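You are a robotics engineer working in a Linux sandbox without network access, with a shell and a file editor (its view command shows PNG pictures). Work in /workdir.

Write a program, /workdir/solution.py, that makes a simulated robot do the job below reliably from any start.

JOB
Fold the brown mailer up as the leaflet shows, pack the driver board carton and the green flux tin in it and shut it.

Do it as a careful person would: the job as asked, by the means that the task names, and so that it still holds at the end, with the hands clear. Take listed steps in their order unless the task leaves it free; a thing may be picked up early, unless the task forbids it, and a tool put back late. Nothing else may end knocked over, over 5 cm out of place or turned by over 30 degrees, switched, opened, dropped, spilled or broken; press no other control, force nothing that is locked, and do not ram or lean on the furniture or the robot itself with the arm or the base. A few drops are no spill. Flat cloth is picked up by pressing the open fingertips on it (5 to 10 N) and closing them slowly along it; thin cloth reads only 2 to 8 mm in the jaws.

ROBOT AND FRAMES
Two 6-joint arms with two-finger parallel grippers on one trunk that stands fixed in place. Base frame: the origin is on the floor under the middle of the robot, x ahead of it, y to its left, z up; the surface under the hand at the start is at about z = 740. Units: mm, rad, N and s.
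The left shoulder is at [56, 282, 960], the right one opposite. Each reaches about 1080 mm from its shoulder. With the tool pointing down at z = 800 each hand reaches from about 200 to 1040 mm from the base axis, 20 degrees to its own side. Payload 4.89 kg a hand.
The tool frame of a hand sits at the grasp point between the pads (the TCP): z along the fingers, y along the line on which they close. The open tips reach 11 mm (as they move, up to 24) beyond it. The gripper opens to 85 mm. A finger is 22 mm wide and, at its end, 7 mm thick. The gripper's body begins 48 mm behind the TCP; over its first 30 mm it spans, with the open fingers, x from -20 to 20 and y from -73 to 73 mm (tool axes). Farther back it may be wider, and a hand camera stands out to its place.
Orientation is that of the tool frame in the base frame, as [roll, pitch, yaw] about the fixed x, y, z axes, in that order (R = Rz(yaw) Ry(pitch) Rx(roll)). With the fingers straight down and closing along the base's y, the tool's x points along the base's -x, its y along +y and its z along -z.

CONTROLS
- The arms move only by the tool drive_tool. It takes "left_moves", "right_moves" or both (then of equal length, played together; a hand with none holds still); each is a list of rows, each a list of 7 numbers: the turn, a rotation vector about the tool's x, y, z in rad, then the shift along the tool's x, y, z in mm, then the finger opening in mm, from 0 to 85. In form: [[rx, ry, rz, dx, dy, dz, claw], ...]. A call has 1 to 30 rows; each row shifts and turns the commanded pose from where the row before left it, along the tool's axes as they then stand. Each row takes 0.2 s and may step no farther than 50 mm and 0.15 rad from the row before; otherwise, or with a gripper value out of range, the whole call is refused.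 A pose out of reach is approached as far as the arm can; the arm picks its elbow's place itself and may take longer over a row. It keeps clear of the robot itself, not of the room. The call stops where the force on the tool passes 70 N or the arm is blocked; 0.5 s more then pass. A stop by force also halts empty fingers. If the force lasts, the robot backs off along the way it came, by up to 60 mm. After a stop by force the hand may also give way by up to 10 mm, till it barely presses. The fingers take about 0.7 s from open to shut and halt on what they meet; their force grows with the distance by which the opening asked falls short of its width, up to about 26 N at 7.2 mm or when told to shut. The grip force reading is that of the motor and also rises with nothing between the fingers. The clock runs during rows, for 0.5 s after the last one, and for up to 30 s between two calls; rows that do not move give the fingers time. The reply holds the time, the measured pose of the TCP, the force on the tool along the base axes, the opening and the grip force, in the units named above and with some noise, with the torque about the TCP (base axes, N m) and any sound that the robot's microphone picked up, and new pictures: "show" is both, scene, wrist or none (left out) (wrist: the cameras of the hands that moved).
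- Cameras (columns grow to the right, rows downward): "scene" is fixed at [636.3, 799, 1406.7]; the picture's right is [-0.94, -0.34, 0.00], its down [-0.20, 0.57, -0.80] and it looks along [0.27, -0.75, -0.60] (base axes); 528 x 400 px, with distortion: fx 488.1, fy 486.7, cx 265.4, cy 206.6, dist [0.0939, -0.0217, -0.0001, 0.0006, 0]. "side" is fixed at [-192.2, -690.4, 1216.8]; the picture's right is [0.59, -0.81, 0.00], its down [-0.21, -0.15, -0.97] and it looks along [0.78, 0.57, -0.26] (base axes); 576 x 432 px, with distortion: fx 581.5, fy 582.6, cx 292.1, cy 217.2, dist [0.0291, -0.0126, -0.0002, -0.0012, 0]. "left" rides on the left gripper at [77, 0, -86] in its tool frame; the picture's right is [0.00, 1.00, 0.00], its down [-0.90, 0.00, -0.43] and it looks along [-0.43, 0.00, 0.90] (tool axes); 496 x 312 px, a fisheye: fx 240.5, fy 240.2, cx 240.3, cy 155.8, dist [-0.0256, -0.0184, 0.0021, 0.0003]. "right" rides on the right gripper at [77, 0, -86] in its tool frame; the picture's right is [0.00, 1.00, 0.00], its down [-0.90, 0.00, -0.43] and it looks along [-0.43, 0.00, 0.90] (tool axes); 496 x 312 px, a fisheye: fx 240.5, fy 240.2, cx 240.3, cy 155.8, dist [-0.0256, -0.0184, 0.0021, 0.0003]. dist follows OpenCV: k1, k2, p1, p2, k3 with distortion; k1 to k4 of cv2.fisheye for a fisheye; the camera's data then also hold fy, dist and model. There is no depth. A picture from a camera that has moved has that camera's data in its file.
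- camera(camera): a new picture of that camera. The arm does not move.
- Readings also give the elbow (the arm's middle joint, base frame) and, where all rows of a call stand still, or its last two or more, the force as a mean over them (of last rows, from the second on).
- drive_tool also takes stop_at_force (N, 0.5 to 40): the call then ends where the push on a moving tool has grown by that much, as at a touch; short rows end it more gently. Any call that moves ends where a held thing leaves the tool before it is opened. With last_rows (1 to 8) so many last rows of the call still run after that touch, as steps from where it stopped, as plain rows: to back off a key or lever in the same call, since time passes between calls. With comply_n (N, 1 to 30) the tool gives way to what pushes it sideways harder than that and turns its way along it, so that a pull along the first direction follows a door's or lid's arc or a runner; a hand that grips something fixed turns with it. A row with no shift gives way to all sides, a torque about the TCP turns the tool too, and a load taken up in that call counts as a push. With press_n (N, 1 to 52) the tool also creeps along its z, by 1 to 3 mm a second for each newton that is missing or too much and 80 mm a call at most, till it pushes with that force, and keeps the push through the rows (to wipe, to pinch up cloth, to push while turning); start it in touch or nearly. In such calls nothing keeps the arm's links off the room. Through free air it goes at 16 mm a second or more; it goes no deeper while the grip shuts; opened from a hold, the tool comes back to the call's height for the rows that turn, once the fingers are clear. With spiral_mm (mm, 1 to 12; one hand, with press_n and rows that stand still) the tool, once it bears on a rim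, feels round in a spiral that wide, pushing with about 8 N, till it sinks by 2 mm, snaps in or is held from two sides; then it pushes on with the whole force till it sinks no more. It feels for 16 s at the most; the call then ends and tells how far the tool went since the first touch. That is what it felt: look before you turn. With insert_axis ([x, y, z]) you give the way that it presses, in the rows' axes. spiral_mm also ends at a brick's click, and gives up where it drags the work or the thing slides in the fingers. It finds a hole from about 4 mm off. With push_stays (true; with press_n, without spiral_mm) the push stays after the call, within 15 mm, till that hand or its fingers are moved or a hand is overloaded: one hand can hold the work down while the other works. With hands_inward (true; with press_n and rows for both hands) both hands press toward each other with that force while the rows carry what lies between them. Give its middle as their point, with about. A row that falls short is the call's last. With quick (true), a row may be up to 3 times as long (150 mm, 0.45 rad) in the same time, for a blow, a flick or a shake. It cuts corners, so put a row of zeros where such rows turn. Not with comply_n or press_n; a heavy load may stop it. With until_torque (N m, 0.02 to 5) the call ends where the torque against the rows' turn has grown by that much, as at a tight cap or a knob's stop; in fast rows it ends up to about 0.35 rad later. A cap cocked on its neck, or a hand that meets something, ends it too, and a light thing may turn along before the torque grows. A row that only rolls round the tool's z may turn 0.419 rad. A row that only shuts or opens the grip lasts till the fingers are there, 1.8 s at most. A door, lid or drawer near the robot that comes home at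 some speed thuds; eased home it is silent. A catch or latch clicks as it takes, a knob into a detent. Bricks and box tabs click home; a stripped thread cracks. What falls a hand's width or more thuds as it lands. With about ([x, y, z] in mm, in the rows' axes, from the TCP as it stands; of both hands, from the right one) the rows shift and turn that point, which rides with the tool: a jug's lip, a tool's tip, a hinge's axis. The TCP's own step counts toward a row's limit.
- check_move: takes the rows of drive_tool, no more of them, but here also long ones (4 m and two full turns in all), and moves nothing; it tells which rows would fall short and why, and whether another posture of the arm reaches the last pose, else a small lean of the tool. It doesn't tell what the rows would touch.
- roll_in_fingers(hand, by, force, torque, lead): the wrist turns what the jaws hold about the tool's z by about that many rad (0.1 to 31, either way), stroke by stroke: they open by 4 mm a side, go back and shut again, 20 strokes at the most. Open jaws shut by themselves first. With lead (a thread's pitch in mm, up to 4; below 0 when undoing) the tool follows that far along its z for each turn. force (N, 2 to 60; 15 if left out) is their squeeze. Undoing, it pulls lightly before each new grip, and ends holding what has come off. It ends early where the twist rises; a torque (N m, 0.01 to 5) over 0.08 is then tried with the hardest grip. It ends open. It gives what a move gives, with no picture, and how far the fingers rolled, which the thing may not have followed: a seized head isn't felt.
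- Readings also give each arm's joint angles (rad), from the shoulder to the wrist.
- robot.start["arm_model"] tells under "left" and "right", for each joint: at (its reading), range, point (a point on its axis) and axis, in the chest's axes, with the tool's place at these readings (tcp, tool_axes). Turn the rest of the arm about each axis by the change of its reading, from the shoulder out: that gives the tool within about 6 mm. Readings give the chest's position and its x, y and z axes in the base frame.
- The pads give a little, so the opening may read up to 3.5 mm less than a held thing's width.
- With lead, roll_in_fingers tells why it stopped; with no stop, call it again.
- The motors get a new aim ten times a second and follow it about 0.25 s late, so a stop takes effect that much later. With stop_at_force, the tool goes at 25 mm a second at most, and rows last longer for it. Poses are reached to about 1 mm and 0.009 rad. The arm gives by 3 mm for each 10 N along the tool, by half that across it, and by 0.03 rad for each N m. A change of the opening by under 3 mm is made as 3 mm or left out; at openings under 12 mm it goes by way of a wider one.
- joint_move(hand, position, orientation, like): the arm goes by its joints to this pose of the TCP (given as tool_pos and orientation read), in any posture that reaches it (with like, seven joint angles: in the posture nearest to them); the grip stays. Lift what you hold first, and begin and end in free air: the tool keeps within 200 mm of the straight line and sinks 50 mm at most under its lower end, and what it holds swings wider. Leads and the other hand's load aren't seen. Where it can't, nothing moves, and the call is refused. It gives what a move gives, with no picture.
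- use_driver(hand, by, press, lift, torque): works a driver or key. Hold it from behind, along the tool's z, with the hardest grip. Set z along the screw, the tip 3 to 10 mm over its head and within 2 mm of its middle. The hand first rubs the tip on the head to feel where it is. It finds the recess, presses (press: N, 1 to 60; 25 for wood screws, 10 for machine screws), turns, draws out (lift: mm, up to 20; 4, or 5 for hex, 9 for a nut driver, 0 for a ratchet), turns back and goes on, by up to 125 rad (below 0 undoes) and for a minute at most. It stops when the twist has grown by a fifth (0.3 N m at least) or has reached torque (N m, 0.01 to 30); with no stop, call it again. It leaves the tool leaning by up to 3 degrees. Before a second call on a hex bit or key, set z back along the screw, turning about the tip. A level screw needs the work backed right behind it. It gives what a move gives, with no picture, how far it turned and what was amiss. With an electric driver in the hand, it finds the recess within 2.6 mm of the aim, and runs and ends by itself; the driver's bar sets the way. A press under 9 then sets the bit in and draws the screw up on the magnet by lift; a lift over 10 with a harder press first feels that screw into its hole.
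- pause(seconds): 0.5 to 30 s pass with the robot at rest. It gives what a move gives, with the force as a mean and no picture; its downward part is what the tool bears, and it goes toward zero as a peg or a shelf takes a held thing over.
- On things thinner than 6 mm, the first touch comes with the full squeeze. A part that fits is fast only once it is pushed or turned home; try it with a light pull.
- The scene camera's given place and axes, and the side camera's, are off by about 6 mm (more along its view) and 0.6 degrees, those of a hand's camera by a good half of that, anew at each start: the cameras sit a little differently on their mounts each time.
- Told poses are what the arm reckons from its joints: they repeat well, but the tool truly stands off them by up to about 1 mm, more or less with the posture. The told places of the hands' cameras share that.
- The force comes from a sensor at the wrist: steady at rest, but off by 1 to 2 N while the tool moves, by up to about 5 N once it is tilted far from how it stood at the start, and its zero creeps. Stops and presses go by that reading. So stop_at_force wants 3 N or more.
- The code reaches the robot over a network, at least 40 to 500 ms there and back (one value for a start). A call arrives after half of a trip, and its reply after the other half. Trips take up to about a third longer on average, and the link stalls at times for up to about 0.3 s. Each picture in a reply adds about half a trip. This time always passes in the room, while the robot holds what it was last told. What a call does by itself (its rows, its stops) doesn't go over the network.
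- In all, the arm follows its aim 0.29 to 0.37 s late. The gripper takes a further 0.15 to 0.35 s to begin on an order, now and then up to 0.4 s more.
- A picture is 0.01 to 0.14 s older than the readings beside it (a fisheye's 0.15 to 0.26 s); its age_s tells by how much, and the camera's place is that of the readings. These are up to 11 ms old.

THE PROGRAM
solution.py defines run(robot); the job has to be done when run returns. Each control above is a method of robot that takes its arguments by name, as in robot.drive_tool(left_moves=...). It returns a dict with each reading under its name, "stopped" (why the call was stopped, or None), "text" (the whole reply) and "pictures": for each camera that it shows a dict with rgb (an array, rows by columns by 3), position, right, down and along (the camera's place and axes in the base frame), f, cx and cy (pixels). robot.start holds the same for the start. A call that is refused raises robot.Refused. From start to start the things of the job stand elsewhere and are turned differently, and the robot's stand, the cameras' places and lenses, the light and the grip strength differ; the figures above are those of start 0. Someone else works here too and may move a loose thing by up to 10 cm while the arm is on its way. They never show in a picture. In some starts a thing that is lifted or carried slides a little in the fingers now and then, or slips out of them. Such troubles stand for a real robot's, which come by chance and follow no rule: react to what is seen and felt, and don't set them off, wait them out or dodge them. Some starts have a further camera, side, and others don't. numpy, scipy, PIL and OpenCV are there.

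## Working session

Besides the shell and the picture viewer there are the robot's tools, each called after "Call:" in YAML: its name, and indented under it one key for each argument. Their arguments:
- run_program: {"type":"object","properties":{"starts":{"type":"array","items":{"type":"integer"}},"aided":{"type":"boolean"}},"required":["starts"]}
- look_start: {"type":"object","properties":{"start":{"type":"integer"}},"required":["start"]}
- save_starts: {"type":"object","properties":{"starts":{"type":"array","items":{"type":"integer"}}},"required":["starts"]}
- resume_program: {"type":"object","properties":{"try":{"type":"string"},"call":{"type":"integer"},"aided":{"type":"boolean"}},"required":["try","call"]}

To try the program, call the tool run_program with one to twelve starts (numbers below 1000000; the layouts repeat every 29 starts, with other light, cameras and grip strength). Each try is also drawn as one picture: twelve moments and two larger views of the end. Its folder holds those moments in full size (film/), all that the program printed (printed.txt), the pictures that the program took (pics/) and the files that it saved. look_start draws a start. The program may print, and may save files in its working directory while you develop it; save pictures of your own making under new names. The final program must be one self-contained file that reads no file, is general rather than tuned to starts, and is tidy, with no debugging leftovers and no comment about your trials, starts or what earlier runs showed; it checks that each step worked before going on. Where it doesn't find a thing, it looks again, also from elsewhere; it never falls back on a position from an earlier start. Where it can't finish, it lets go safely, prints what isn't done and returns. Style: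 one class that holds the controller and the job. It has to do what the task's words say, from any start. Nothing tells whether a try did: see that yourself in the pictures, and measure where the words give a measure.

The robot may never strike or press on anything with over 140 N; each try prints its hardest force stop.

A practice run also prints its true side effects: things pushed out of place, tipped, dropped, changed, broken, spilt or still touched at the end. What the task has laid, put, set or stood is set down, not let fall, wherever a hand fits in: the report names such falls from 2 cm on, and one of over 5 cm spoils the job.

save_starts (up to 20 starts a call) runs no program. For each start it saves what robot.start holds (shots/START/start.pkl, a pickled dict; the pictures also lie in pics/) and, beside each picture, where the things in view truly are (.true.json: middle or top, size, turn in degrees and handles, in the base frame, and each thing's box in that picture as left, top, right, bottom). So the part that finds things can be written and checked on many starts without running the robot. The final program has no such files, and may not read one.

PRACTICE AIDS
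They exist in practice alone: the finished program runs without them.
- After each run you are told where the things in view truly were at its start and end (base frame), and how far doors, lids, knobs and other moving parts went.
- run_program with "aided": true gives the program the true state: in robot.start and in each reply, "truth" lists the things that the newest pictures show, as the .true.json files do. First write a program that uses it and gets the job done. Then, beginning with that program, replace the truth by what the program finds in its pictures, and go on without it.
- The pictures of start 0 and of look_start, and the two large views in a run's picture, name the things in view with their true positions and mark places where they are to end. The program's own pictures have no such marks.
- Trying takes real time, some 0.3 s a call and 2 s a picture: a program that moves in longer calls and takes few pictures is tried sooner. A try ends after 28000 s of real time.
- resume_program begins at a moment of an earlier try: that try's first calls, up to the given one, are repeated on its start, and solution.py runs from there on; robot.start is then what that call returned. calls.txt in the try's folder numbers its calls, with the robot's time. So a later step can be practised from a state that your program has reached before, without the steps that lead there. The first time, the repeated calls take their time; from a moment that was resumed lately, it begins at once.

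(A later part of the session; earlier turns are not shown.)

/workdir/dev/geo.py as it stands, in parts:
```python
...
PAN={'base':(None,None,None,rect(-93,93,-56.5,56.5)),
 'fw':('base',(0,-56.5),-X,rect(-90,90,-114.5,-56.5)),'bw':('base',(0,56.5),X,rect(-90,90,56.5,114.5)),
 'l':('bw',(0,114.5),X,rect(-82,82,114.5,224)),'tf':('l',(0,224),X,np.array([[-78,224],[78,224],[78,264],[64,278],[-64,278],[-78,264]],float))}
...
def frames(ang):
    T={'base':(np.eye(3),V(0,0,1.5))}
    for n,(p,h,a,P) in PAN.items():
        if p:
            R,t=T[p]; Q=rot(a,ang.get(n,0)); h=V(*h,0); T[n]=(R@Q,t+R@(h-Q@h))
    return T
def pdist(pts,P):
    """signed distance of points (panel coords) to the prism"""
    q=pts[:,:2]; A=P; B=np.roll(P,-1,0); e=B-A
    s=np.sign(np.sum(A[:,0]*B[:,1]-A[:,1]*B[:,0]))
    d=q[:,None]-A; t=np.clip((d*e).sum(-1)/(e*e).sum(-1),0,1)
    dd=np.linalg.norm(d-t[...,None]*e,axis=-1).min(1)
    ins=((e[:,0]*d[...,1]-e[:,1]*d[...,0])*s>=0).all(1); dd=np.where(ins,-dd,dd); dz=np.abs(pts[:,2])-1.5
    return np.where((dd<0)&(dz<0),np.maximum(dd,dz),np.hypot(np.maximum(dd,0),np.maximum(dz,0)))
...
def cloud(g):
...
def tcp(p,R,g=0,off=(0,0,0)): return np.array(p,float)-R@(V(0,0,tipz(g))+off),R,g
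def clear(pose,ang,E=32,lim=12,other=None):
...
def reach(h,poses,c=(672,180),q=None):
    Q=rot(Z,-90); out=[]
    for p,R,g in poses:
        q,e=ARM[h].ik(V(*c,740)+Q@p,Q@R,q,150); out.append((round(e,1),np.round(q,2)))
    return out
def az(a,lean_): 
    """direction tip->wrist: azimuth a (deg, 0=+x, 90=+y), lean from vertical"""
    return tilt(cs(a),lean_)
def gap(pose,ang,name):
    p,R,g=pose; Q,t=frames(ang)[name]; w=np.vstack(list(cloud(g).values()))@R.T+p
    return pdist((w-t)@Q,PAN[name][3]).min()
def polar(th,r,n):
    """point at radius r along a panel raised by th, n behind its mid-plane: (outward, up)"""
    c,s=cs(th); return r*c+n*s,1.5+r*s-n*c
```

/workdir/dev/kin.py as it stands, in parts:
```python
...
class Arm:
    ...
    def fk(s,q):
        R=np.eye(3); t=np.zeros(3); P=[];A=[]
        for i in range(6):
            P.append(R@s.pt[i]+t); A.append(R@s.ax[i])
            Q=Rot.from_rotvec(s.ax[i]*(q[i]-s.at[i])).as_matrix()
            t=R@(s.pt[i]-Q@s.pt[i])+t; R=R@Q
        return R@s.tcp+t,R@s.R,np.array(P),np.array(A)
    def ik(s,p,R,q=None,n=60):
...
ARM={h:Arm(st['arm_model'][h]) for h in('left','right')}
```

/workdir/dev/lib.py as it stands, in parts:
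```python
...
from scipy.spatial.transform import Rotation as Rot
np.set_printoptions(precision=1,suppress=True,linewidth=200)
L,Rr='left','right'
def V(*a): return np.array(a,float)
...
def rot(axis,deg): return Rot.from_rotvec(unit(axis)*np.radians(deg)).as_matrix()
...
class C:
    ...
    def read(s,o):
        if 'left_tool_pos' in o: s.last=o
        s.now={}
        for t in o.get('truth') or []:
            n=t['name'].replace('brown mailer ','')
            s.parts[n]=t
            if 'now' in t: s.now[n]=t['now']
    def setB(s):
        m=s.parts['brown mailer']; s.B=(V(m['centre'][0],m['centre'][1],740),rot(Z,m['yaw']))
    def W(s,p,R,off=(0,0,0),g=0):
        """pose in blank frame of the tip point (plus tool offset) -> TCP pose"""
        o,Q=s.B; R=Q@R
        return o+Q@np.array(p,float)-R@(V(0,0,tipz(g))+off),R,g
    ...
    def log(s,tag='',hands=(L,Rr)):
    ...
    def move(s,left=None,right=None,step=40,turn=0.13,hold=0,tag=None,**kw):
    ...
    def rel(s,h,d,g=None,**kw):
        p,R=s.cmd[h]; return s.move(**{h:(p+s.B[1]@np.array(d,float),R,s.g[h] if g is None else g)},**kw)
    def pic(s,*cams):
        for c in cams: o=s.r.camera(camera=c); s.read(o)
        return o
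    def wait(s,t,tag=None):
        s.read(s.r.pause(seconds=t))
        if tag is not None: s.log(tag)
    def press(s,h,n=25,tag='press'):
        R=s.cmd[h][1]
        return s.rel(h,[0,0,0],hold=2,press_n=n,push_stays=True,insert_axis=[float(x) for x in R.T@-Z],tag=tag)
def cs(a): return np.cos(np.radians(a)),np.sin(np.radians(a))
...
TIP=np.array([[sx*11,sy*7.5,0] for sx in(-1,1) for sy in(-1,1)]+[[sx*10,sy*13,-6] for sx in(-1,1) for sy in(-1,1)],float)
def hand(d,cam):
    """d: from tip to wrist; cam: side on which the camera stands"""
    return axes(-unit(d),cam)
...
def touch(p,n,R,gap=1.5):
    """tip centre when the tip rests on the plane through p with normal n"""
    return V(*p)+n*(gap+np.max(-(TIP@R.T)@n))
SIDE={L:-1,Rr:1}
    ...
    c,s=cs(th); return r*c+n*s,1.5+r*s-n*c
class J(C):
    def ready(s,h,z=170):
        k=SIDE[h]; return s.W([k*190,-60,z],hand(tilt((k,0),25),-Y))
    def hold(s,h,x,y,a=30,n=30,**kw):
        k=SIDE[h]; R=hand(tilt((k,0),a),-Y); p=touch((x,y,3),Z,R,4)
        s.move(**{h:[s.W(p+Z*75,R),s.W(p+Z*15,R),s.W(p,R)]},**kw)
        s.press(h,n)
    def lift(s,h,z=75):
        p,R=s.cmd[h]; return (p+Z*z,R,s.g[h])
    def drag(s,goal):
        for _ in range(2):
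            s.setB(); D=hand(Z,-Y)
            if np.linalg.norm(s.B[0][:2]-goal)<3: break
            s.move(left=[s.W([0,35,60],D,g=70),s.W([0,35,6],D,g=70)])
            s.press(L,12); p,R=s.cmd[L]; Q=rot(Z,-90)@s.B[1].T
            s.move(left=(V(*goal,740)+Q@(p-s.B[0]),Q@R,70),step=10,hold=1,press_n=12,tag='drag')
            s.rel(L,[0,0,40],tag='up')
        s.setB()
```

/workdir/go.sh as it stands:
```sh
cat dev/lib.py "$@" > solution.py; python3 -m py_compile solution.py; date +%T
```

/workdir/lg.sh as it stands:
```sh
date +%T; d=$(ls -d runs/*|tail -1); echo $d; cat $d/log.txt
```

```bash
cd /workdir; cat > tmp/t1.py <<'E'
import sys; sys.path.insert(0,'/workdir/dev')
from geo import *
np.set_printoptions(precision=2)
Lh=hand(az(200,40),-Y); H=tcp(touch((-50,15,3),Z,Lh,0),Lh)
print(reach('left',[H],(685,160)))
for th in(0,15,30,45,60,80,100,120,134,145,155):
    ln=np.interp(th,[0,60,155],[65,60,10]); R=hand(az(-80,ln),-Y-Z)
    for n in np.arange(60,0,-1.):
        uu,z=polar(th,42,n); P=tcp((35,-56.5-uu,z),R)
        if gap(P,dict(fw=th),'fw')<0.5: break
    A=dict(fw=th,bw=80)
    print(th,n,z.round(),clear(P,A,E=42,lim=20,other=H),'| H',clear(H,A,lim=20),reach('right',[P],(685,200)))
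print('ears')
Rh=hand(az(-20,40),-Y); H=tcp(touch((30,0,3),Z,Rh,0),Rh)
for nm,sy in(('lfe',-1),('lbe',1)):
  for ph in(0,30,60,90,120,140,155):
    R=hand(az(180,55),Z); A={'fw':82,'bw':82,'lfe':80*(sy>0),nm:ph}
    for n in np.arange(60,0,-1.):
        c,s=cs(ph); P=tcp((-(90+38*c+n*s),sy*(58.5-38*s+n*c),16),R)
        if gap(P,A,nm)<0.5: break
    print(nm,ph,n,clear(P,A,E=42,lim=15,other=H),'| H',clear(H,A,lim=15))
E
python3 tmp/t1.py
```

```text
[(np.float64(0.0), array([-0.15,  0.72,  1.92,  2.8 ,  0.89, -0.01]))]
0 22.0 -20.0 pad+/fw:0 link-/fw:7 | H pad+/base:0 pad+/TABLE:3 [(np.float64(0.0), array([0.86, 1.21, 1.53, 3.78, 2.18, 0.46]))]
15 16.0 -3.0 pad+/fw:-0 link-/fw:12 | H pad+/base:0 pad+/TABLE:3 [(np.float64(0.0), array([0.86, 1.16, 1.57, 3.73, 2.18, 0.48]))]
30 13.0 11.0 pad+/fw:0 link-/fw:16 | H pad+/base:0 pad+/TABLE:3 [(np.float64(0.0), array([0.86, 1.12, 1.59, 3.69, 2.17, 0.49]))]
45 12.0 23.0 pad+/fw:-0 link-/fw:19 | H pad+/base:0 pad+/TABLE:3 cam/lfe:14 [(np.float64(0.0), array([0.85, 1.08, 1.6 , 3.64, 2.15, 0.5 ]))]
60 11.0 32.0 pad-/fw:-0 | H pad+/base:0 pad+/TABLE:3 cam/lfe:8 [(np.float64(0.0), array([0.84, 1.05, 1.6 , 3.59, 2.13, 0.5 ]))]
80 11.0 41.0 pad-/fw:0 | H pad+/base:0 pad+/TABLE:3 cam/lfe:5 [(np.float64(0.0), array([0.8 , 0.95, 1.6 , 3.3 , 2.03, 0.56]))]
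100 9.0 44.0 pad-/fw:-0 | H pad+/base:0 pad+/TABLE:3 body/lfe:17 [(np.float64(0.0), array([0.75, 0.89, 1.53, 3.01, 1.92, 0.59]))]
120 8.0 42.0 pad-/fw:0 | H pad+/base:0 pad+/TABLE:3 body/lfe:5 link+/fw:9 [(np.float64(0.0), array([0.7 , 0.88, 1.41, 2.73, 1.81, 0.6 ]))]
134 7.0 37.0 pad-/fw:0 /HAND:44 | H body/lfe:-1 pad+/base:0 link+/fw:0 pad+/TABLE:3 pad-/fw:11 [(np.float64(0.0), array([0.67, 0.9 , 1.3 , 2.53, 1.74, 0.6 ]))]
145 6.0 31.0 pad-/fw:0 /HAND:34 | H link+/fw:-1 link+/lfe:-1 pad+/base:0 pad+/TABLE:3 pad+/fw:4 pad+/lfe:12 [(np.float64(0.0), array([0.65, 0.93, 1.21, 2.37, 1.69, 0.6 ]))]
155 5.0 24.0 pad-/fw:0 pad-/base:19 /HAND:30 | H link+/fw:-1 link+/lfe:-1 pad+/base:0 pad+/fw:1 pad+/TABLE:3 pad+/lfe:9 [(np.float64(0.0), array([0.63, 0.97, 1.11, 2.23, 1.65, 0.6 ]))]
ears
lfe 0 18.0 pad-/lfe:0 link-/lfe:7 pad-/low:10 | H pad-/base:0 pad-/TABLE:3
lfe 30 14.0 pad-/lfe:-0 pad+/low:4 pad-/TABLE:7 pad+/lwt:12 link-/lfe:14 | H pad-/base:0 pad-/TABLE:3
lfe 60 11.0 pad-/lfe:-0 pad+/low:4 pad+/TABLE:7 | H pad-/base:0 pad-/TABLE:3
lfe 90 8.0 pad-/lfe:0 pad+/low:4 pad+/TABLE:7 pad+/base:12 | H pad-/base:0 pad-/TABLE:3
lfe 120 10.0 pad+/lfe:-0 pad+/base:4 pad+/TABLE:7 pad+/low:7 | H pad-/base:0 pad-/TABLE:3
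lfe 140 11.0 pad+/lfe:0 pad+/base:4 pad+/TABLE:7 link+/lfe:10 link+/fw:10 pad+/low:14 | H pad-/base:0 pad-/TABLE:3
lfe 155 12.0 pad+/lfe:-0 link+/fw:1 link+/lfe:2 pad+/base:4 pad+/TABLE:7 pad+/fw:12 | H pad-/base:0 pad-/TABLE:3
lbe 0 18.0 pad+/lbe:0 pad+/TABLE:7 link+/lbe:7 pad+/low:10 | H pad-/base:0 pad-/TABLE:3
lbe 30 14.0 pad+/lbe:-0 pad+/low:4 pad+/TABLE:7 pad+/lwt:12 link+/lbe:14 | H pad-/base:0 pad-/TABLE:3
lbe 60 11.0 pad+/lbe:-0 pad+/low:4 pad+/TABLE:7 | H pad-/base:0 pad-/TABLE:3
lbe 90 8.0 pad+/lbe:0 pad+/low:4 pad+/TABLE:7 pad+/base:12 pad+/lfe:14 | H pad-/base:0 pad-/TABLE:3
lbe 120 10.0 pad-/lbe:-0 pad+/base:4 pad+/TABLE:7 pad+/low:7 link+/lfe:10 link-/llW:10 pad+/lfe:13 | H pad-/base:0 pad-/TABLE:3
lbe 140 11.0 pad-/lbe:0 body/llW:2 pad+/base:4 pad+/TABLE:7 link+/lfe:7 link-/lbe:10 link-/bw:10 pad+/low:14 | H pad-/base:0 pad-/TABLE:3
lbe 155 12.0 body/llW:-1 pad-/lbe:-0 link-/bw:1 link-/lbe:2 pad+/base:4 link-/l:7 pad+/TABLE:7 link+/lfe:8 pad-/bw:12 | H pad-/base:0 pad-/TABLE:3
```

```bash
cd /workdir; cat >> dev/geo.py <<'E'
def margin(pose,states,skip=(),E=42,sub=2):
    p,R,g=pose; C=cloud(g); m=(99,'')
    pads=np.vstack([C['pad+'],C['pad-']])[::sub]@R.T+p; rest=np.vstack([c for k,c in C.items() if k[:3]!='pad'])[::sub]@R.T+p
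    for ang in states:
        for n,(Q,t) in frames(ang).items():
            for w,k in((rest,'rest'),(pads,'pad')):
                if k=='pad' and n in skip: continue
                q=(w-t)@Q; q=q[np.abs(q[:,2])<m[0]+2]
                if len(q):
                    d=pdist(q,PAN[n][3]).min()
                    if d<m[0]: m=(round(d,1),k+'/'+n)
    dy=-E-rest[:,1]; dz=rest[:,2]; d=np.where((dy<0)&(dz<0),np.maximum(dy,dz),np.hypot(np.maximum(dy,0),np.maximum(dz,0))).min()
    return min(m,(round(d,1),'table'))
def ori(a,ln,roll):
    """roll 0: camera toward the robot"""
    R=hand(az(a,ln),-Y if abs(cs(a)[1])*cs(ln)[1]<0.9 else -Z); return R@rot(Z,roll)
def handgap(a,b):
    from scipy.spatial import cKDTree
    A=np.vstack(list(cloud(a[2]).values()))[::4]@a[1].T+a[0]; B=np.vstack(list(cloud(b[2]).values()))[::4]@b[1].T+b[0]
    return round(cKDTree(A).query(B)[0].min())
def place(f,ang,name,R,g=0,n0=45):
    for n in np.arange(n0,0,-1.):
        P=tcp(f(n),R,g)
        if gap(P,ang,name)<0.5: break
    return P,n
E
cat > tmp/t1.py <<'E'
import sys,itertools; sys.path.insert(0,'/workdir/dev')
from geo import *
np.set_printoptions(precision=2)
S=[dict(fw=f,bw=b) for f,b in((70,78),(100,92),(125,78),(150,92))]
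R=hand(az(-80,12),-Y); uu,z=polar(150,42,6); P=tcp((45,-56.5-uu,z),R)
res=[]
for x,y,a,ln,ro in itertools.product((-70,-40),(15,28),(165,180,195),(30,45,60),(0,45,90,-45)):
    Lh=ori(a,ln,ro); H=tcp(touch((x,y,3),Z,Lh,0),Lh)
    res.append((margin(H,S,('base','low'),sub=4),x,y,a,ln,ro,handgap(H,P)))
for r in sorted(res,reverse=True)[:10]: print(r)
print(ori(180,45,90))
for nm,sy in(('lfe',-1),('lbe',1)):
  for ph in(0,90,125,150):
    res=[]
    for a,ln,ro in itertools.product((150,165,180,195,210,230),(25,40,55),(0,45,90,-45)):
        R=ori(a,ln,ro); A={'fw':82,'bw':84,'lfe':80*(sy>0),nm:ph}; c,s=cs(ph)
        n=np.max(-(TIP@R.T)@V(-s,sy*c,0))+1.5
        P=tcp((-(90+38*c+n*s),sy*(58.5-38*s+n*c),16),R)
        res.append((margin(P,[A],(nm,'base','low','lwt'),sub=4),a,ln,ro))
    print(nm,ph,[(float(r[0][0]),)+r[1:] for r in sorted(res,reverse=True)[:9]])
E
time python3 tmp/t1.py
```

```text
((np.float64(4.7), 'rest/llW'), -70, 28, 195, 45, 0, 74)
((np.float64(3.4), 'rest/lfe'), -70, 15, 180, 45, 0, 79)
((np.float64(1.9), 'rest/llW'), -70, 28, 180, 45, 0, 83)
((np.float64(-0.3), 'rest/low'), -40, 28, 180, 60, 0, 80)
((np.float64(-0.3), 'rest/low'), -40, 15, 180, 60, 0, 75)
((np.float64(-0.3), 'rest/liw'), -70, 28, 180, 60, 0, 106)
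((np.float64(-0.3), 'rest/liw'), -70, 15, 180, 60, 0, 102)
((np.float64(-0.4), 'rest/llW'), -70, 15, 195, 30, 45, 50)
((np.float64(-0.5), 'rest/liw'), -70, 28, 195, 60, 0, 97)
((np.float64(-0.7), 'rest/lfe'), -70, 15, 195, 45, 0, 72)
[[-0.71 -0.    0.71]
 [-0.    1.   -0.  ]
 [-0.71 -0.   -0.71]]
lfe 0 [(19.0, 230, 55, -45), (17.8, 230, 55, 45), (17.3, 230, 55, 0), (16.6, 210, 55, -45), (14.9, 210, 55, 45), (14.7, 230, 55, 90), (14.0, 195, 55, -45), (13.3, 230, 40, -45), (12.6, 195, 55, 45)]
lfe 90 [(20.5, 180, 40, 90), (19.4, 180, 40, -45), (18.8, 165, 40, 45), (18.3, 195, 40, 90), (17.9, 180, 40, 45), (17.4, 195, 40, -45), (17.3, 165, 40, 0), (16.2, 210, 55, 45), (15.3, 195, 55, 45)]
lfe 125 [(18.8, 180, 40, -45), (17.7, 165, 40, 45), (14.9, 165, 40, -45), (14.8, 180, 55, 45), (14.3, 165, 40, 0), (14.2, 165, 25, -45), (13.6, 180, 55, 0), (12.6, 180, 40, 45), (12.3, 180, 55, -45)]
lfe 150 [(13.8, 165, 55, 45), (13.4, 165, 55, -45), (13.2, 165, 40, 0), (13.2, 165, 40, -45), (12.2, 150, 25, 0), (11.8, 165, 55, 0), (10.9, 180, 55, 0), (10.5, 150, 25, -45), (10.4, 165, 40, 90)]
lbe 0 [(16.4, 150, 55, 45), (15.9, 150, 55, -45), (14.9, 165, 55, 45), (13.3, 150, 55, 0), (13.2, 165, 55, -45), (11.1, 150, 40, 90), (9.7, 180, 55, -45), (9.7, 165, 55, 0), (8.4, 165, 40, -45)]
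lbe 90 [(15.3, 180, 40, 0), (13.9, 165, 55, 45), (13.7, 195, 40, 0), (13.6, 150, 55, 45), (13.6, 180, 55, 0), (12.3, 180, 55, -45), (12.3, 195, 55, 0), (12.3, 195, 40, 90), (11.5, 180, 40, 45)]
lbe 125 [(13.4, 180, 55, 0), (5.5, 165, 55, 0), (5.3, 195, 40, 0), (5.2, 180, 55, 45), (5.1, 195, 25, 0), (4.5, 195, 55, 0), (3.4, 210, 25, 0), (2.6, 210, 25, 45), (2.6, 195, 25, 45)]
lbe 150 [(12.0, 230, 25, 45), (9.2, 180, 55, 0), (9.0, 195, 55, 0), (8.4, 210, 25, 0), (6.6, 195, 40, 45), (4.2, 230, 25, 0), (3.6, 230, 40, 45), (3.6, 210, 40, 45), (3.0, 210, 40, 0)]
real	0m15.989s
user	0m15.400s
sys	0m0.627s
```

```bash
cd /workdir; cat >> dev/geo.py <<'E'
def search(f,bounds,n=400,top=5,seed=0):
    rg=np.random.default_rng(seed); b=np.array(bounds,float); res=[]
    for i in range(n):
        if i<n//2: x=rg.uniform(b[:,0],b[:,1])
        else:
            res.sort(key=lambda r:-r[0][0]); x=np.clip(res[rg.integers(6)][1]+rg.normal(size=len(b))*(b[:,1]-b[:,0])*0.07,b[:,0],b[:,1])
        res.append((f(*x),x))
    res.sort(key=lambda r:-r[0][0])
    for r,x in res[:top]: print('  ',[float(v) if not isinstance(v,str) else v for v in r],np.round(x))
def lean2(lx,ly,roll):
    """wrist leaning by lx toward +x and ly toward +y (deg); roll 0: camera toward -y"""
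    a=np.hypot(lx,ly)+1e-9; return rot((-ly,lx,1e-9),a)@hand(Z,rot(Z,roll)@-Y)
E
cat > tmp/t1.py <<'E'
import sys,itertools; sys.path.insert(0,'/workdir/dev')
from geo import *
S=[dict(fw=f,bw=b) for f,b in((80,78),(110,90),(130,78),(150,90))]
R=lean2(25,-12,0); uu,z=polar(150,42,7); P=tcp((65,-56.5-uu,z),R)
def f(x,y,lx,ly,ro):
    Lh=lean2(lx,ly,ro); H=tcp(touch((x,y,3),Z,Lh,0),Lh)
    return min(margin(H,S,('base','low'),sub=5),(handgap(H,P)/3,'hand'))
search(f,[(-85,-20),(5,40),(-60,10),(-30,20),(-90,90)])
print('back ear')
for ph in (0,60,100,130,150):
  def f(lx,ly,ro):
    R=lean2(lx,ly,ro); A={'fw':82,'bw':86,'lfe':80,'lbe':ph}; c,s=cs(ph)
    n=np.max(-(TIP@R.T)@V(-s,c,0))+1.5
    return margin(tcp((-(90+38*c+n*s),(58-38*s+n*c),16),R),[A],('lbe','base','low','lwt'),sub=5)
  print(ph); search(f,[(-65,10),(-45,30),(-120,120)],250,3)
E
time python3 tmp/t1.py
```

```text
   [9.1, 'rest/fw'] [-35.  34.  -6. -24.  -7.]
   [8.9, 'pad/bw'] [-41.  36.  -8. -24.  -7.]
   [8.8, 'rest/fw'] [-35.  34. -10. -23. -12.]
   [8.4, 'rest/fw'] [-41.  33. -13. -24.  -5.]
   [8.4, 'rest/l'] [-30.  31.  -9. -21.  -3.]
back ear
0
   [17.2, 'rest/lbe'] [-48.  29.  37.]
   [17.0, 'rest/lbe'] [-43.  30.  23.]
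   [16.8, 'table'] [-44.  30. 109.]
60
   [20.3, 'rest/lbe'] [-42.  25. 112.]
   [20.1, 'rest/lwt'] [-39.  30. 102.]
   [20.0, 'rest/lwt'] [-39.  30. 108.]
100
   [14.0, 'pad/lfe'] [-57.  16.  75.]
   [13.9, 'pad/lfe'] [-48.   1.  -4.]
   [13.9, 'pad/lfe'] [-47.   1.   2.]
130
   [13.2, 'rest/lfe'] [-51.  -0.   4.]
   [12.1, 'rest/lfe'] [-51.  -0.  -3.]
   [11.7, 'rest/llW'] [-52.   1.  10.]
150
   [13.9, 'rest/fw'] [ -6. -27. -38.]
   [13.7, 'rest/lfe'] [ -7. -26. -32.]
   [13.6, 'rest/lfe'] [ -3. -25. -25.]
real	0m33.417s
user	0m33.213s
sys	0m0.259s
```

```bash
cd /workdir; python3 - <<'E'
s=open('dev/lib.py').read()
i=s.index('class J(C):')
s=s[:i]+'''def lean2(lx,ly,roll=0):
    a=np.hypot(lx,ly)+1e-9; return rot((-ly,lx,1e-9),a)@hand(Z,rot(Z,roll)@-Y)
def off(R,n): return np.max(-(TIP@R.T)@n)+1.5
class J(C):
    def ready(s,h,z=150):
        k=SIDE[h]; return s.W([k*190,-40,z],lean2(k*35,0))
    def hold(s,h,x,y,R,n=25,pre=None,**kw):
        p=touch((x,y,3),Z,R,3)
        s.move(**{h:(pre or [])+[s.W(p+Z*70,R),s.W(p+Z*15,R),s.W(p,R)]},**kw)
        s.press(h,n)
    def lift(s,h,z=75):
        p,R=s.cmd[h]; return (p+Z*z,R,s.g[h])
    def see(s,tag='see'):
        s.pic('scene'); s.log(tag,())
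    def slide(s,h,dy):
        R=s.cmd[h][1]
        s.rel(h,[0,dy,0],step=5,hold=1,press_n=15,push_stays=True,insert_axis=[float(x) for x in R.T@-Z],tag='slide')
    def back(s,top=142,t=5):
        S=hand(az(-85,65),-Z); P=lambda a:hand(az(180,55),V(0,*cs(min(a*1.2,90))))
        def peg(a,x=-58):
            u,z=polar(a,190,np.interp(a,[15,40,100],[44,29,15])); return s.W([x,56.5+u,z],P(a))
        s.move(left=[s.W([-150,150,120],lean2(-35,0,-80)),s.W([-105,243,70],P(0)),s.W([-100,243,17],P(0))],right=[s.W([60,-140,150],hand(az(-60,35),-Y)),s.W([10,-95,60],S),s.W([10,-95,16],S)],tag='pre')
        s.move(right=s.W([10,-95,-9],S),step=6,tag='seesaw')
        s.move(left=s.W([-58,243,17],P(0)),step=15,tag='under')
        s.move(right=[s.W([10,-95,25],S),s.W([10,-15,45],S),s.W(touch((10,-15,3),Z,S,3),S)],step=14)
        s.press(Rr,25)
        s.move(left=[peg(a) for a in range(20,91,7)],tag='90')
        s.move(left=[peg(a) for a in np.linspace(97,top,7)],tag=top); s.wait(t); s.see()
        s.move(left=[peg(a) for a in np.linspace(top-8,65,7)]+[peg(65,-110)]); s.see('back')
    def front(s,top=134,t=5):
        def peg(a,n=0):
            R=lean2(np.interp(a,[60,150],[5,25]),np.interp(a,[0,60,150],[-65,-58,-12])); c,sn=cs(a)
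            u,z=polar(a,42,off(R,V(0,-sn,-c))+n+np.interp(a,[0,30],[8,0])); return s.W([60,-56.5-u,z],R)
        R=s.cmd[Rr][1]; S=lean2(5,-65)
        s.move(right=[s.lift(Rr,15),s.W([60,-135,40],S),s.W([60,-135,-26],S),peg(0,4)],left=[s.W([-170,120,200],lean2(-35,0,-90)),s.W([-170,0,170],lean2(-30,-10,-20)),s.W([-38,0,120],lean2(-10,-22))],tag='pre')
        s.hold(L,-38,30,lean2(-10,-22))
        s.move(right=[peg(a) for a in np.linspace(5,top,16)],tag=top); s.wait(t); s.see()
        s.move(right=[peg(a) for a in np.linspace(top-10,70,5)]+[peg(70,15)]); s.see('front')
    def ear(s,h,sy,top=148,t=2):
        k=SIDE[h]
        def peg(a,n=0,r=38,z=16):
            R=lean2(k*50,sy*np.interp(a,[0,90],[15,0])); c,sn=cs(a); n+=off(R,V(k*sn,sy*c,0))
            return s.W([k*(90+r*c+n*sn),sy*(58-r*sn+n*c),z],R)
        s.move(**{h:[peg(0,12,85,70),peg(0,12,75),peg(0,12)]},tag='pre')
        s.move(**{h:[peg(a) for a in np.linspace(0,top,14)]},tag=top); s.wait(t); s.see()
        s.move(**{h:[peg(a) for a in np.linspace(top-15,60,5)]+[peg(60,25,38,30),peg(60,60,38,70)]}); s.see('ear')
'''
open('dev/lib.py','w').write(s)
E
cat > dev/e3.py <<'E'
def run(robot):
    s=J(robot); s.pic('scene'); s.setB()
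    s.move(left=s.ready(L)); s.hold(Rr,0,10,lean2(25,0),15); s.slide(Rr,14); s.move(right=s.lift(Rr)); s.see(); s.setB()
    s.back()
    if s.now.get('back wall',90)<60: return
    s.setB(); s.front()
    s.setB(); s.move(left=s.lift(L,30)); s.hold(L,-30,5,lean2(-30,-12))
    s.ear(Rr,-1); s.ear(Rr,1)
E
./go.sh dev/e3.py
```

```text
11:19:30
```

Call:
resume_program:
  try: "011_start3"
  call: 8
  aided: true

```text
start 3: the program crashed; ended at 34 s after 8 calls; force stops 0; side effects: none; picture: runs/014_start3/film.png
truly, at the start (base frame, mm): brown mailer middle [785.0, 204.0, 741.0], turned -89.0 degrees; driver board carton middle [734.0, -98.0, 748.0], turned -85.0 degrees; brown mailer inside top [789.0, 204.0, 743.0], turned -89.0 degrees; green flux tin middle [921.0, -22.0, 748.0], turned -5.0 degrees; duster middle [749.0, -226.0, 757.0], its own corners [[815.0, -136.0, 741.0], [849.0, -231.0, 746.0], [680.0, -238.0, 749.0], [695.0, -149.0, 741.0]], 25% lying open; brown mailer left front ear middle [699.0, 318.0, 741.0], turned to -0.0 degrees (shut 90.0, open 0.0); brown mailer front wall middle [699.0, 204.0, 741.0], turned to 0.0 degrees (shut 90.0, open 0.0); brown mailer left outer wall middle [783.0, 327.0, 741.0], turned to -0.0 degrees (shut 90.0, open 0.0); brown mailer left wall top middle [783.0, 359.0, 741.0], turned to 0.0 degrees (shut 90.0, open 0.0); brown mailer left inner wall middle [783.0, 391.0, 741.0], turned to 0.0 degrees (shut 90.0, open 0.0); brown mailer right inner wall middle [787.0, 18.0, 741.0], turned to 0.0 degrees (shut 90.0, open 0.0); brown mailer right front ear middle [702.0, 89.0, 741.0], turned to -0.0 degrees (shut 90.0, open 0.0); brown mailer right wall top middle [786.0, 50.0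, 741.0], turned to 0.0 degrees (shut 90.0, open 0.0); green wax stick middle [940.0, -190.0, 775.0], turned -90.0 degrees; brown mailer left back ear middle [868.0, 320.0, 741.0], turned to 0.0 degrees (shut 90.0, open 0.0); blue polishing block middle [940.0, -260.0, 766.0], turned -90.0 degrees
truly, at the end (base frame, mm): brown mailer middle [683.0, 185.0, 742.0], turned -89.0 degrees; driver board carton middle [734.0, -98.0, 748.0], turned -85.0 degrees; brown mailer inside top [687.0, 185.0, 743.0], turned -89.0 degrees; green flux tin middle [921.0, -22.0, 748.0], turned -5.0 degrees; brown mailer front wall middle [598.0, 183.0, 742.0], turned to 0.1 degrees (shut 90.0, open 0.0); brown mailer left lid wing middle [852.0, 291.0, 742.0], turned to 0.3 degrees (shut 90.0, open 0.0); brown mailer right front ear middle [601.0, 68.0, 742.0], turned to 0.0 degrees (shut 90.0, open 0.0); brown mailer left front ear middle [597.0, 298.0, 742.0], turned to 0.0 degrees (shut 90.0, open 0.0); brown mailer tuck flap middle [933.0, 189.0, 742.0], turned to 0.0 degrees (shut 90.0, open 0.0); brown mailer left back ear middle [765.0, 301.0, 742.0], turned to 0.1 degrees (shut 90.0, open 0.0); brown mailer lid middle [853.0, 188.0, 742.0], turned to -0.0 degrees (shut 90.0, open 0.0); brown mailer right outer wall middle [686.0, 62.0, 742.0], turned to 0.1 degrees (shut 90.0, open 0.0); brown mailer right wall top middle [686.0, 30.0, 742.0], turned to -0.0 degrees (shut 90.0, open 0.0); brown mailer left outer wall middle [681.0, 307.0, 742.0], turned to 0.0 degrees (shut 90.0, open 0.0); brown mailer back wall middle [769.0, 186.0, 742.0], turned to 0.0 degrees (shut 90.0, open 0.0); brown mailer right inner wall middle [687.0, -2.0, 742.0], turned to -0.0 degrees (shut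 90.0, open 0.0)
truly, parts that move: brown mailer left front ear turns from 90 (shut) to 0 (open) degrees: -0 at the start, -0 to -0 on the way, 0 at the end; brown mailer front wall turns from 90 (shut) to 0 (open) degrees: 0 at the start, 0 to 0.1 on the way, 0.1 at the end; brown mailer left outer wall turns from 90 (shut) to 0 (open) degrees: -0 at the start, -0 to 0.3 on the way, 0 at the end; brown mailer left wall top turns from 90 (shut) to 0 (open) degrees: 0 at the start, -0.1 to 0 on the way, -0.1 at the end; brown mailer left inner wall turns from 90 (shut) to 0 (open) degrees: 0 at the start, 0 to 0 on the way, 0 at the end; brown mailer right inner wall turns from 90 (shut) to 0 (open) degrees: 0 at the start, 0 to 0 on the way, -0 at the end; brown mailer right front ear turns from 90 (shut) to 0 (open) degrees: -0 at the start, -0 to -0 on the way, 0 at the end; brown mailer right wall top turns from 90 (shut) to 0 (open) degrees: 0 at the start, 0 to 0 on the way, -0 at the end
Traceback (most recent call last):
  File "solution.py", line 163, in run
    s.back()
    ~~~~~~^^
  File "solution.py", line 135, in back
    s.move(left=[s.W([-150,150,120],lean2(-35,0,-80)),s.W([-105,243,70],P(0)),s.W([-100,243,17],P(0))],right=[s.W([60,-140,150],hand(az(-60,35),-Y)),s.W([10,-95,60],S),s.W([10,-95,16],S)],tag='pre')
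    ~~~~~~^^^^^^^^^^^^^^^^^^^^^^^^^^^^^^^^^^^^^^^^^^^^^^^^^^^^^^^^^^^^^^^^^^^^^^^^^^^^^^^^^^^^^^^^^^^^^^^^^^^^^^^^^^^^^^^^^^^^^^^^^^^^^^^^^^^^^^^^^^^^^^^^^^^^^^^^^^^^^^^^^^^^^^^^^^^^^^^^^^^^^^^^^^^^
  File "solution.py", line 78, in move
    s.log('FAR '+str(tag)); raise Far
                            ^^^^^^^^^
<run_path>.Far
```

```bash
cd /workdir; ./lg.sh
```

```text
11:20:45
runs/014_start3
[press] 26s LF(2 2 0) R(-0.6 9.4 2.6)g0F(1.3 -5.0 17.0) |box(0 0 1)0 
[slide] 27s LF(1 2 0) R(-0.6 24.1 2.7)g0F(0.2 -3.5 13.1) |box(-2 12 1)0 
[see] 28s LF(1 2 0) RF(-2 0 -1) |box(-2 12 2)0 
[FAR pre] 34s L(-113.3 224.9 80.9)g0e(-12 -20 65)F(1.7 2.6 0.5) R(16.4 -101.3 65.0)g0e(7 -5 51)F(0.7 -2.3 -0.8) |box(0 0 2)0 
```

```bash
cd /workdir; cat > dev/dry.py <<'E'
"""dry run of solution.py: follows the rows with IK, flags rows out of reach"""
import sys,runpy,numpy as np,os
sys.path.insert(0,'/workdir/dev')
from kin import ARM
from scipy.spatial.transform import Rotation as Rot
c=[float(x) for x in sys.argv[1:3]] or [682,185]
class Fake:
    class Refused(Exception): pass
    def __init__(s):
        s.q={h:ARM[h].at.copy() for h in ARM}; s.P={h:ARM[h].fk(s.q[h])[:2] for h in ARM}; s.g={h:85. for h in ARM}; s.t=0; s.n=0; s.start=s.o()
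    def o(s):
        o=dict(stopped=None,text='',clock=s.t,pictures={},truth=[dict(name='brown mailer',centre=[*c,741],yaw=-90,tilt=0),dict(name='driver board carton',centre=[734,-98,748],yaw=-85),dict(name='green flux tin',centre=[921,-22,748],yaw=0)])
        for h in ARM:
            o[h+'_tool_pos']=s.P[h][0]; o[h+'_orientation']=Rot.from_matrix(s.P[h][1]).as_euler('xyz'); o[h+'_finger_gap']=s.g[h]; o[h+'_ft_force']=[0,0,0]; o[h+'_moment']=[0,0,0]; o[h+'_grasp_force']=0
        return o
    def drive_tool(s,**kw):
        s.n+=1
        for h in ARM:
            bad=None; sing=9
            for i,r in enumerate(kw.get(h+'_moves') or []):
                assert np.linalg.norm(r[:3])<=0.1501 or np.linalg.norm(r[:2])<1e-6,r; assert np.linalg.norm(r[3:6])<=50
                p,R=s.P[h]; s.P[h]=(p+R@r[3:6],R@Rot.from_rotvec(r[:3]).as_matrix()); s.g[h]=r[6]
                s.q[h],e=ARM[h].ik(*s.P[h],s.q[h]); sing=min(sing,abs(np.sin(s.q[h][4])),abs(np.sin(s.q[h][2])))
                if e>2 and not bad: bad=(i,round(e),s.q[h].round(2),s.P[h][0].round())
            if bad or sing<0.3:
                f=sys._getframe(1); w=[]
                while f: w.append(f'{f.f_code.co_name}:{f.f_lineno}'); f=f.f_back
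                print('call',s.n,h,'BAD' if bad else 'sing',bad or round(sing,2),w[1:3])
        s.t+=0.2*len(kw.get('left_moves') or kw.get('right_moves'))+0.7
        return s.o()
    def camera(s,**kw): return s.o()
    def pause(s,seconds): s.t+=seconds; return s.o()
os.chdir('/tmp'); r=Fake(); runpy.run_path('/workdir/solution.py')['run'](r); np.set_printoptions(precision=2); print('dry ok',r.n,'calls',round(r.t),'s')
E
sed -i 's/lean2(-35,0,-80)/lean2(-35,0,80)/; s/lean2(-35,0,-90)/lean2(-35,0,90)/; s/lean2(-30,-10,-20)/lean2(-30,-10,20)/' dev/lib.py
sed -i 's/^np.set_printoptions(precision=1/np.set_printoptions(precision=2/' dev/lib.py
echo 'cat dev/lib.py "$@" > solution.py; python3 dev/dry.py; date +%T' > go.sh
cat > dev/e3.py <<'E'
def run(robot):
    s=J(robot); s.pic('scene'); s.setB()
    s.back()
    if s.now.get('back wall',90)<60: return
    s.setB(); s.front()
    s.setB(); s.move(left=s.lift(L,30)); s.hold(L,-30,5,lean2(-30,-12))
    s.ear(Rr,-1); s.ear(Rr,1)
E
./go.sh dev/e3.py; cat runs/014_start3/calls.txt
```

```text
dry ok 22 calls 73 s
11:21:21
1 3.2 s drive_tool
2 5.6 s drive_tool
3 9.8 s drive_tool
4 10.7 s drive_tool
5 12.2 s drive_tool
6 14.3 s drive_tool
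7 16.8 s drive_tool
8 17.9 s drive_tool
9 18.1 s camera
10 20.4 s drive_tool
11 24.1 s drive_tool
12 25.6 s drive_tool
13 27.2 s drive_tool
14 28.5 s drive_tool
15 28.6 s camera
16 34.2 s drive_tool
```

Call:
resume_program:
  try: "014_start3"
  call: 15
  aided: true

```text
start 3: the program ran to its end; ended at 112 s after 35 calls; force stops 0; side effects: mailer is still touched; picture: runs/015_start3/film.png
truly, at the start (base frame, mm): brown mailer middle [785.0, 204.0, 741.0], turned -89.0 degrees; driver board carton middle [734.0, -98.0, 748.0], turned -85.0 degrees; brown mailer inside top [789.0, 204.0, 743.0], turned -89.0 degrees; green flux tin middle [921.0, -22.0, 748.0], turned -5.0 degrees; duster middle [749.0, -226.0, 757.0], its own corners [[815.0, -136.0, 741.0], [849.0, -231.0, 746.0], [680.0, -238.0, 749.0], [695.0, -149.0, 741.0]], 25% lying open; brown mailer left front ear middle [699.0, 318.0, 741.0], turned to -0.0 degrees (shut 90.0, open 0.0); brown mailer front wall middle [699.0, 204.0, 741.0], turned to 0.0 degrees (shut 90.0, open 0.0); brown mailer left outer wall middle [783.0, 327.0, 741.0], turned to -0.0 degrees (shut 90.0, open 0.0); brown mailer left wall top middle [783.0, 359.0, 741.0], turned to 0.0 degrees (shut 90.0, open 0.0); brown mailer left inner wall middle [783.0, 391.0, 741.0], turned to 0.0 degrees (shut 90.0, open 0.0); brown mailer right inner wall middle [787.0, 18.0, 741.0], turned to 0.0 degrees (shut 90.0, open 0.0); brown mailer right front ear middle [702.0, 89.0, 741.0], turned to -0.0 degrees (shut 90.0, open 0.0); brown mailer right wall top middle [786.0, 50.0, 741.0], turned to 0.0 degrees (shut 90.0, open 0.0); green wax stick middle [940.0, -190.0, 775.0], turned -90.0 degrees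; brown mailer left back ear middle [868.0, 320.0, 741.0], turned to 0.0 degrees (shut 90.0, open 0.0); blue polishing block middle [940.0, -260.0, 766.0], turned -90.0 degrees
truly, at the end (base frame, mm): brown mailer middle [685.0, 185.0, 741.0], turned -86.0 degrees; driver board carton middle [734.0, -98.0, 748.0], turned -85.0 degrees; brown mailer inside top [689.0, 185.0, 743.0], turned -86.0 degrees; green flux tin middle [921.0, -22.0, 748.0], turned -5.0 degrees; brown mailer front wall middle [620.0, 180.0, 769.0], turned to 72.9 degrees (shut 90.0, open 0.0); brown mailer back wall middle [754.0, 189.0, 768.0], turned to 64.3 degrees (shut 90.0, open 0.0); brown mailer left outer wall middle [677.0, 307.0, 742.0], turned to 0.1 degrees (shut 90.0, open 0.0); brown mailer right inner wall middle [699.0, -2.0, 742.0], turned to 0.0 degrees (shut 90.0, open 0.0); brown mailer left front ear middle [613.0, 294.0, 768.0], turned to 0.0 degrees (shut 90.0, open 0.0); brown mailer left back ear middle [746.0, 304.0, 766.0], turned to -0.3 degrees (shut 90.0, open 0.0); brown mailer right wall top middle [696.0, 30.0, 742.0], turned to 0.4 degrees (shut 90.0, open 0.0); brown mailer right back ear middle [740.0, 90.0, 777.0], turned to 70.2 degrees (shut 90.0, open 0.0); brown mailer right lid wing middle [798.0, 89.0, 844.0], turned to 0.2 degrees (shut 90.0, open 0.0); brown mailer left wall top middle [674.0, 339.0, 742.0], turned to -0.1 degrees (shut 90.0, open 0.0); brown mailer right outer wall middle [694.0, 62.0, 741.0], turned to 0.0 degrees (shut 90.0, open 0.0); brown mailer lid middle [790.0, 192.0, 843.0], turned to 0.4 degrees (shut 90.0, open 0.0)
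truly, parts that move: brown mailer left front ear turns from 90 (shut) to 0 (open) degrees: -0 at the start, -0 to -0 on the way, 0 at the end; brown mailer front wall turns from 90 (shut) to 0 (open) degrees: 0 at the start, -2.4 to 132.2 on the way, 72.9 at the end; brown mailer left outer wall turns from 90 (shut) to 0 (open) degrees: -0 at the start, -0 to 0.3 on the way, 0.1 at the end; brown mailer left wall top turns from 90 (shut) to 0 (open) degrees: 0 at the start, -0.1 to 0 on the way, -0.1 at the end; brown mailer left inner wall turns from 90 (shut) to 0 (open) degrees: 0 at the start, 0 to 0 on the way, 0 at the end; brown mailer right inner wall turns from 90 (shut) to 0 (open) degrees: 0 at the start, 0 to 0.1 on the way, 0 at the end; brown mailer right front ear turns from 90 (shut) to 0 (open) degrees: -0 at the start, -0 to 135 on the way, 76.4 at the end; brown mailer right wall top turns from 90 (shut) to 0 (open) degrees: 0 at the start, 0 to 0.4 on the way, 0.4 at the end
```

```bash
cd /workdir; ./lg.sh
```

```text
11:27:38
runs/015_start3
[pre] 35s L(-99.5 241.6 16.4)g0F(1.8 3.4 0.7) R(10.6 -94.3 16.4)g0F(0.6 -3.2 -1.9) |box(0 0 2)0 
[seesaw] 37s LF(2 3 1) R(10.6 -94.6 -8.4)g0F(0.3 -2.9 -0.6) |box(1 -6 17)0 t21 bw=-1 fw=-2
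[under] 39s L(-57.3 241.6 16.4)g0F(1.7 3.2 0.8) RF(0 -3 -0) |box(1 -6 17)0 t21 bw=-1 fw=-2
[press] 43s LF(1 3 -0) R(11.2 -14.1 11.9)g0F(3.4 -1.9 20.1) |box(2 -3 1)-1 bw=9 fw=-2 l=6
[90] 48s L(-57.8 73.1 192.0)g0F(1.6 3.9 0.5) RF(3 -2 24) |box(2 -3 1)-1 bw=82 fw=-2 l=10 tf=3
[142] 50s L(-57.6 -84.7 131.3)g0F(2.3 4.0 2.0) RF(3 -1 24) |box(2 -3 1)-1 bw=134 fw=-2 l=8 tf=2
[see] 56s LF(2 4 1) RF(3 -2 24) |box(1 -3 1)-1 bw=134 fw=-1 l=8 tf=2
[back] 61s LF(2 3 1) RF(3 -3 24) |box(1 -3 1)-1 bw=76 fw=-1 l=1 tf=2
[pre] 67s L(-38.3 0.1 119.8)g0F(-1.6 0.1 0.8) R(60.1 -99.5 -35.0)g0e(0 -1 -10)F(0.6 -3.1 -1.3) |box(1 -0 1)0 bw=76 fw=-1 l=1 tf=2
[press] 70s L(-38.4 29.7 6.3)g0F(-1.5 -3.9 19.8) RF(0 -3 -1) |box(1 -0 1)0 bw=75 fw=-1 l=1
[134] 74s LF(-0 4 24) R(59.7 -34.9 27.2)g0e(-0 -1 -10)F(-3.3 -4.6 0.7) |box(2 5 1)3 bw=73 fw=132 l=1
[see] 80s LF(-0 4 25) RF(-3 -4 1) |box(2 5 1)3 bw=73 fw=132 l=1
[front] 83s LF(-0 4 25) RF(0 -2 -1) |box(2 5 1)3 bw=73 fw=77 l=1
[press] 88s L(-29.6 4.9 5.2)g0F(2.2 -0.4 24.0) RF(-1 -3 -2) |box(-0 -1 1)0 bw=73 fw=77 l=1
[pre] 91s LF(2 -1 25) R(128.2 -83.5 5.5)g0e(0 -0 -10)F(-2.0 0.3 -1.7) |box(-0 -1 1)0 bw=73 fw=77 l=1
[148] 94s LF(-6 1 26) R(70.3 -24.1 6.2)g0e(5 3 -10)F(10.5 4.9 4.9) |box(-3 0 1)1 bw=72 fw=74 rfe=135
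[see] 97s LF(-5 1 26) RF(10 5 5) |box(-3 0 1)1 bw=72 fw=74 rfe=135
[ear] 100s LF(-4 0 26) RF(-2 1 -2) |box(-2 1 1)1 bw=72 fw=73 rfe=76
[pre] 103s LF(-2 2 24) R(129.4 84.3 5.9)g0e(1 2 -10)F(2.7 1.4 6.3) |box(-2 1 1)1 bw=72 fw=73
[148] 106s LF(-5 1 25) R(69.1 26.1 6.3)g0e(4 0 -10)F(11.0 -4.2 7.0) |box(-3 0 1)1 bw=65 fw=73 rbe=125 rfe=76
[see] 109s LF(-5 1 25) RF(10 -3 7) |box(-3 0 1)1 bw=65 fw=73 rbe=125 rfe=76
[ear] 112s LF(-4 0 26) RF(-3 1 -2) |box(-3 0 1)1 bw=64 fw=73 rbe=70
```

View /workdir/runs/015_start3/film.png

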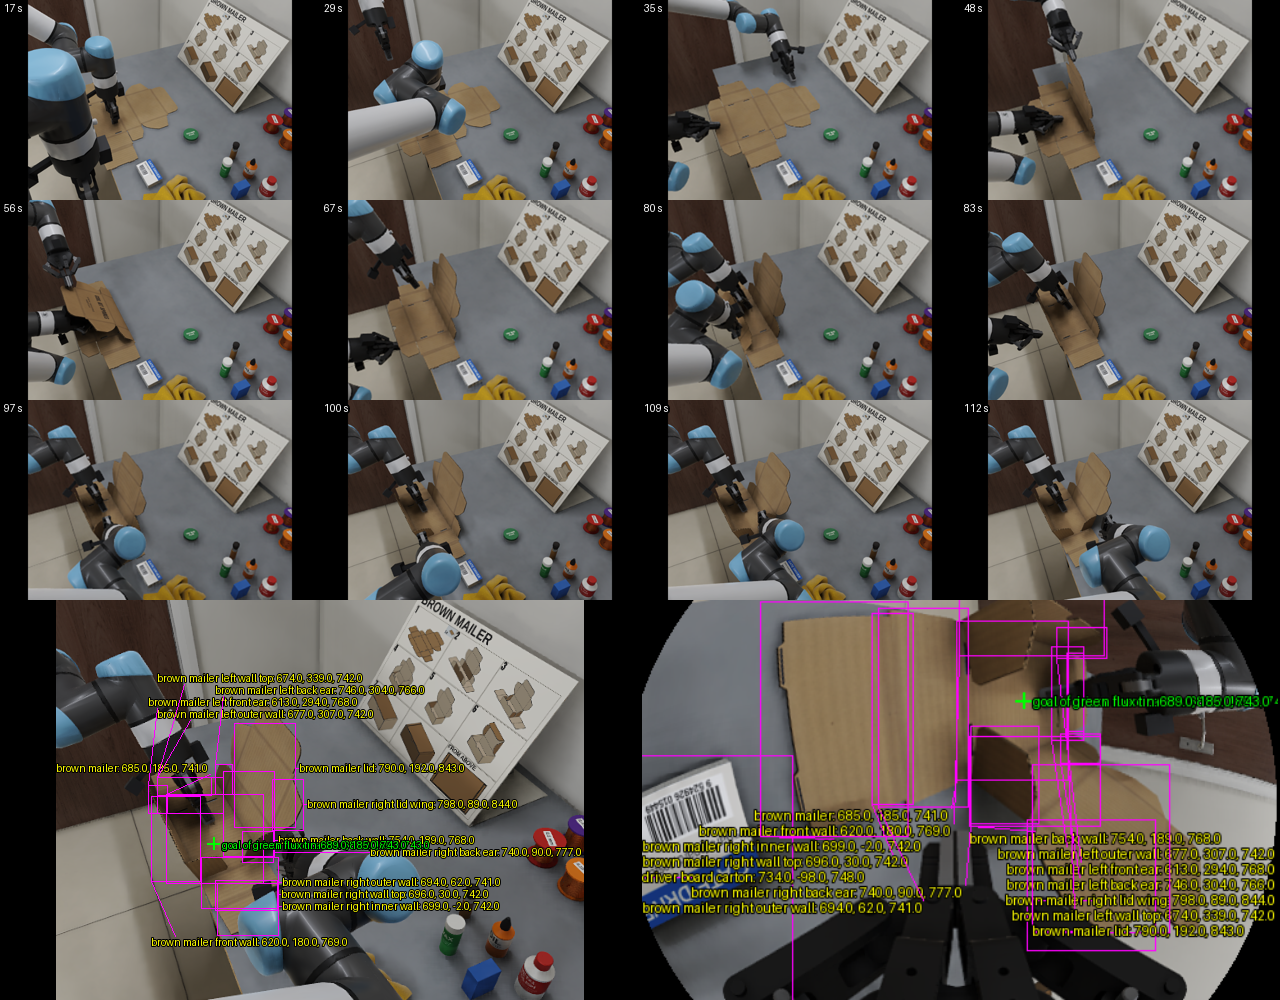

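```bash
cd /workdir; cat runs/015_start3/calls.txt | tr '\n' ';'; ls runs/015_start3/pics | tr '\n' ' '
```

```text
1 3.2 s drive_tool;2 5.6 s drive_tool;3 9.8 s drive_tool;4 10.7 s drive_tool;5 12.2 s drive_tool;6 14.3 s drive_tool;7 16.8 s drive_tool;8 17.9 s drive_tool;9 18.1 s camera;10 20.4 s drive_tool;11 24.1 s drive_tool;12 25.6 s drive_tool;13 27.2 s drive_tool;14 28.5 s drive_tool;15 28.6 s camera;16 28.9 s camera;17 35.3 s drive_tool;18 37.1 s drive_tool;19 38.6 s drive_tool;20 41.8 s drive_tool;21 43.2 s drive_tool;22 48.1 s drive_tool;23 50.5 s drive_tool;24 56.2 s pause;25 56.4 s camera;26 60.6 s drive_tool;27 60.8 s camera;28 66.8 s drive_tool;29 68.6 s drive_tool;30 70.0 s drive_tool;31 74.1 s drive_tool;32 79.8 s pause;33 79.9 s camera;34 82.9 s drive_tool;35 83.0 s camera;36 84.2 s drive_tool;37 86.3 s drive_tool;38 87.7 s drive_tool;39 90.8 s drive_tool;40 94.5 s drive_tool;41 97.2 s pause;42 97.4 s camera;43 100.1 s drive_tool;44 100.3 s camera;45 102.6 s drive_tool;46 106.3 s drive_tool;47 109.0 s pause;48 109.1 s camera;49 111.7 s drive_tool;50 111.9 s camera;022_scene.json 022_scene.png 023_scene.json 023_scene.png 036_scene.json 036_scene.png 038_scene.json 038_scene.png 047_scene.json 047_scene.png 049_scene.json 049_scene.png 058_scene.json 058_scene.png 060_scene.json 060_scene.png 065_scene.json 065_scene.png 067_scene.json 067_scene.png 
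```

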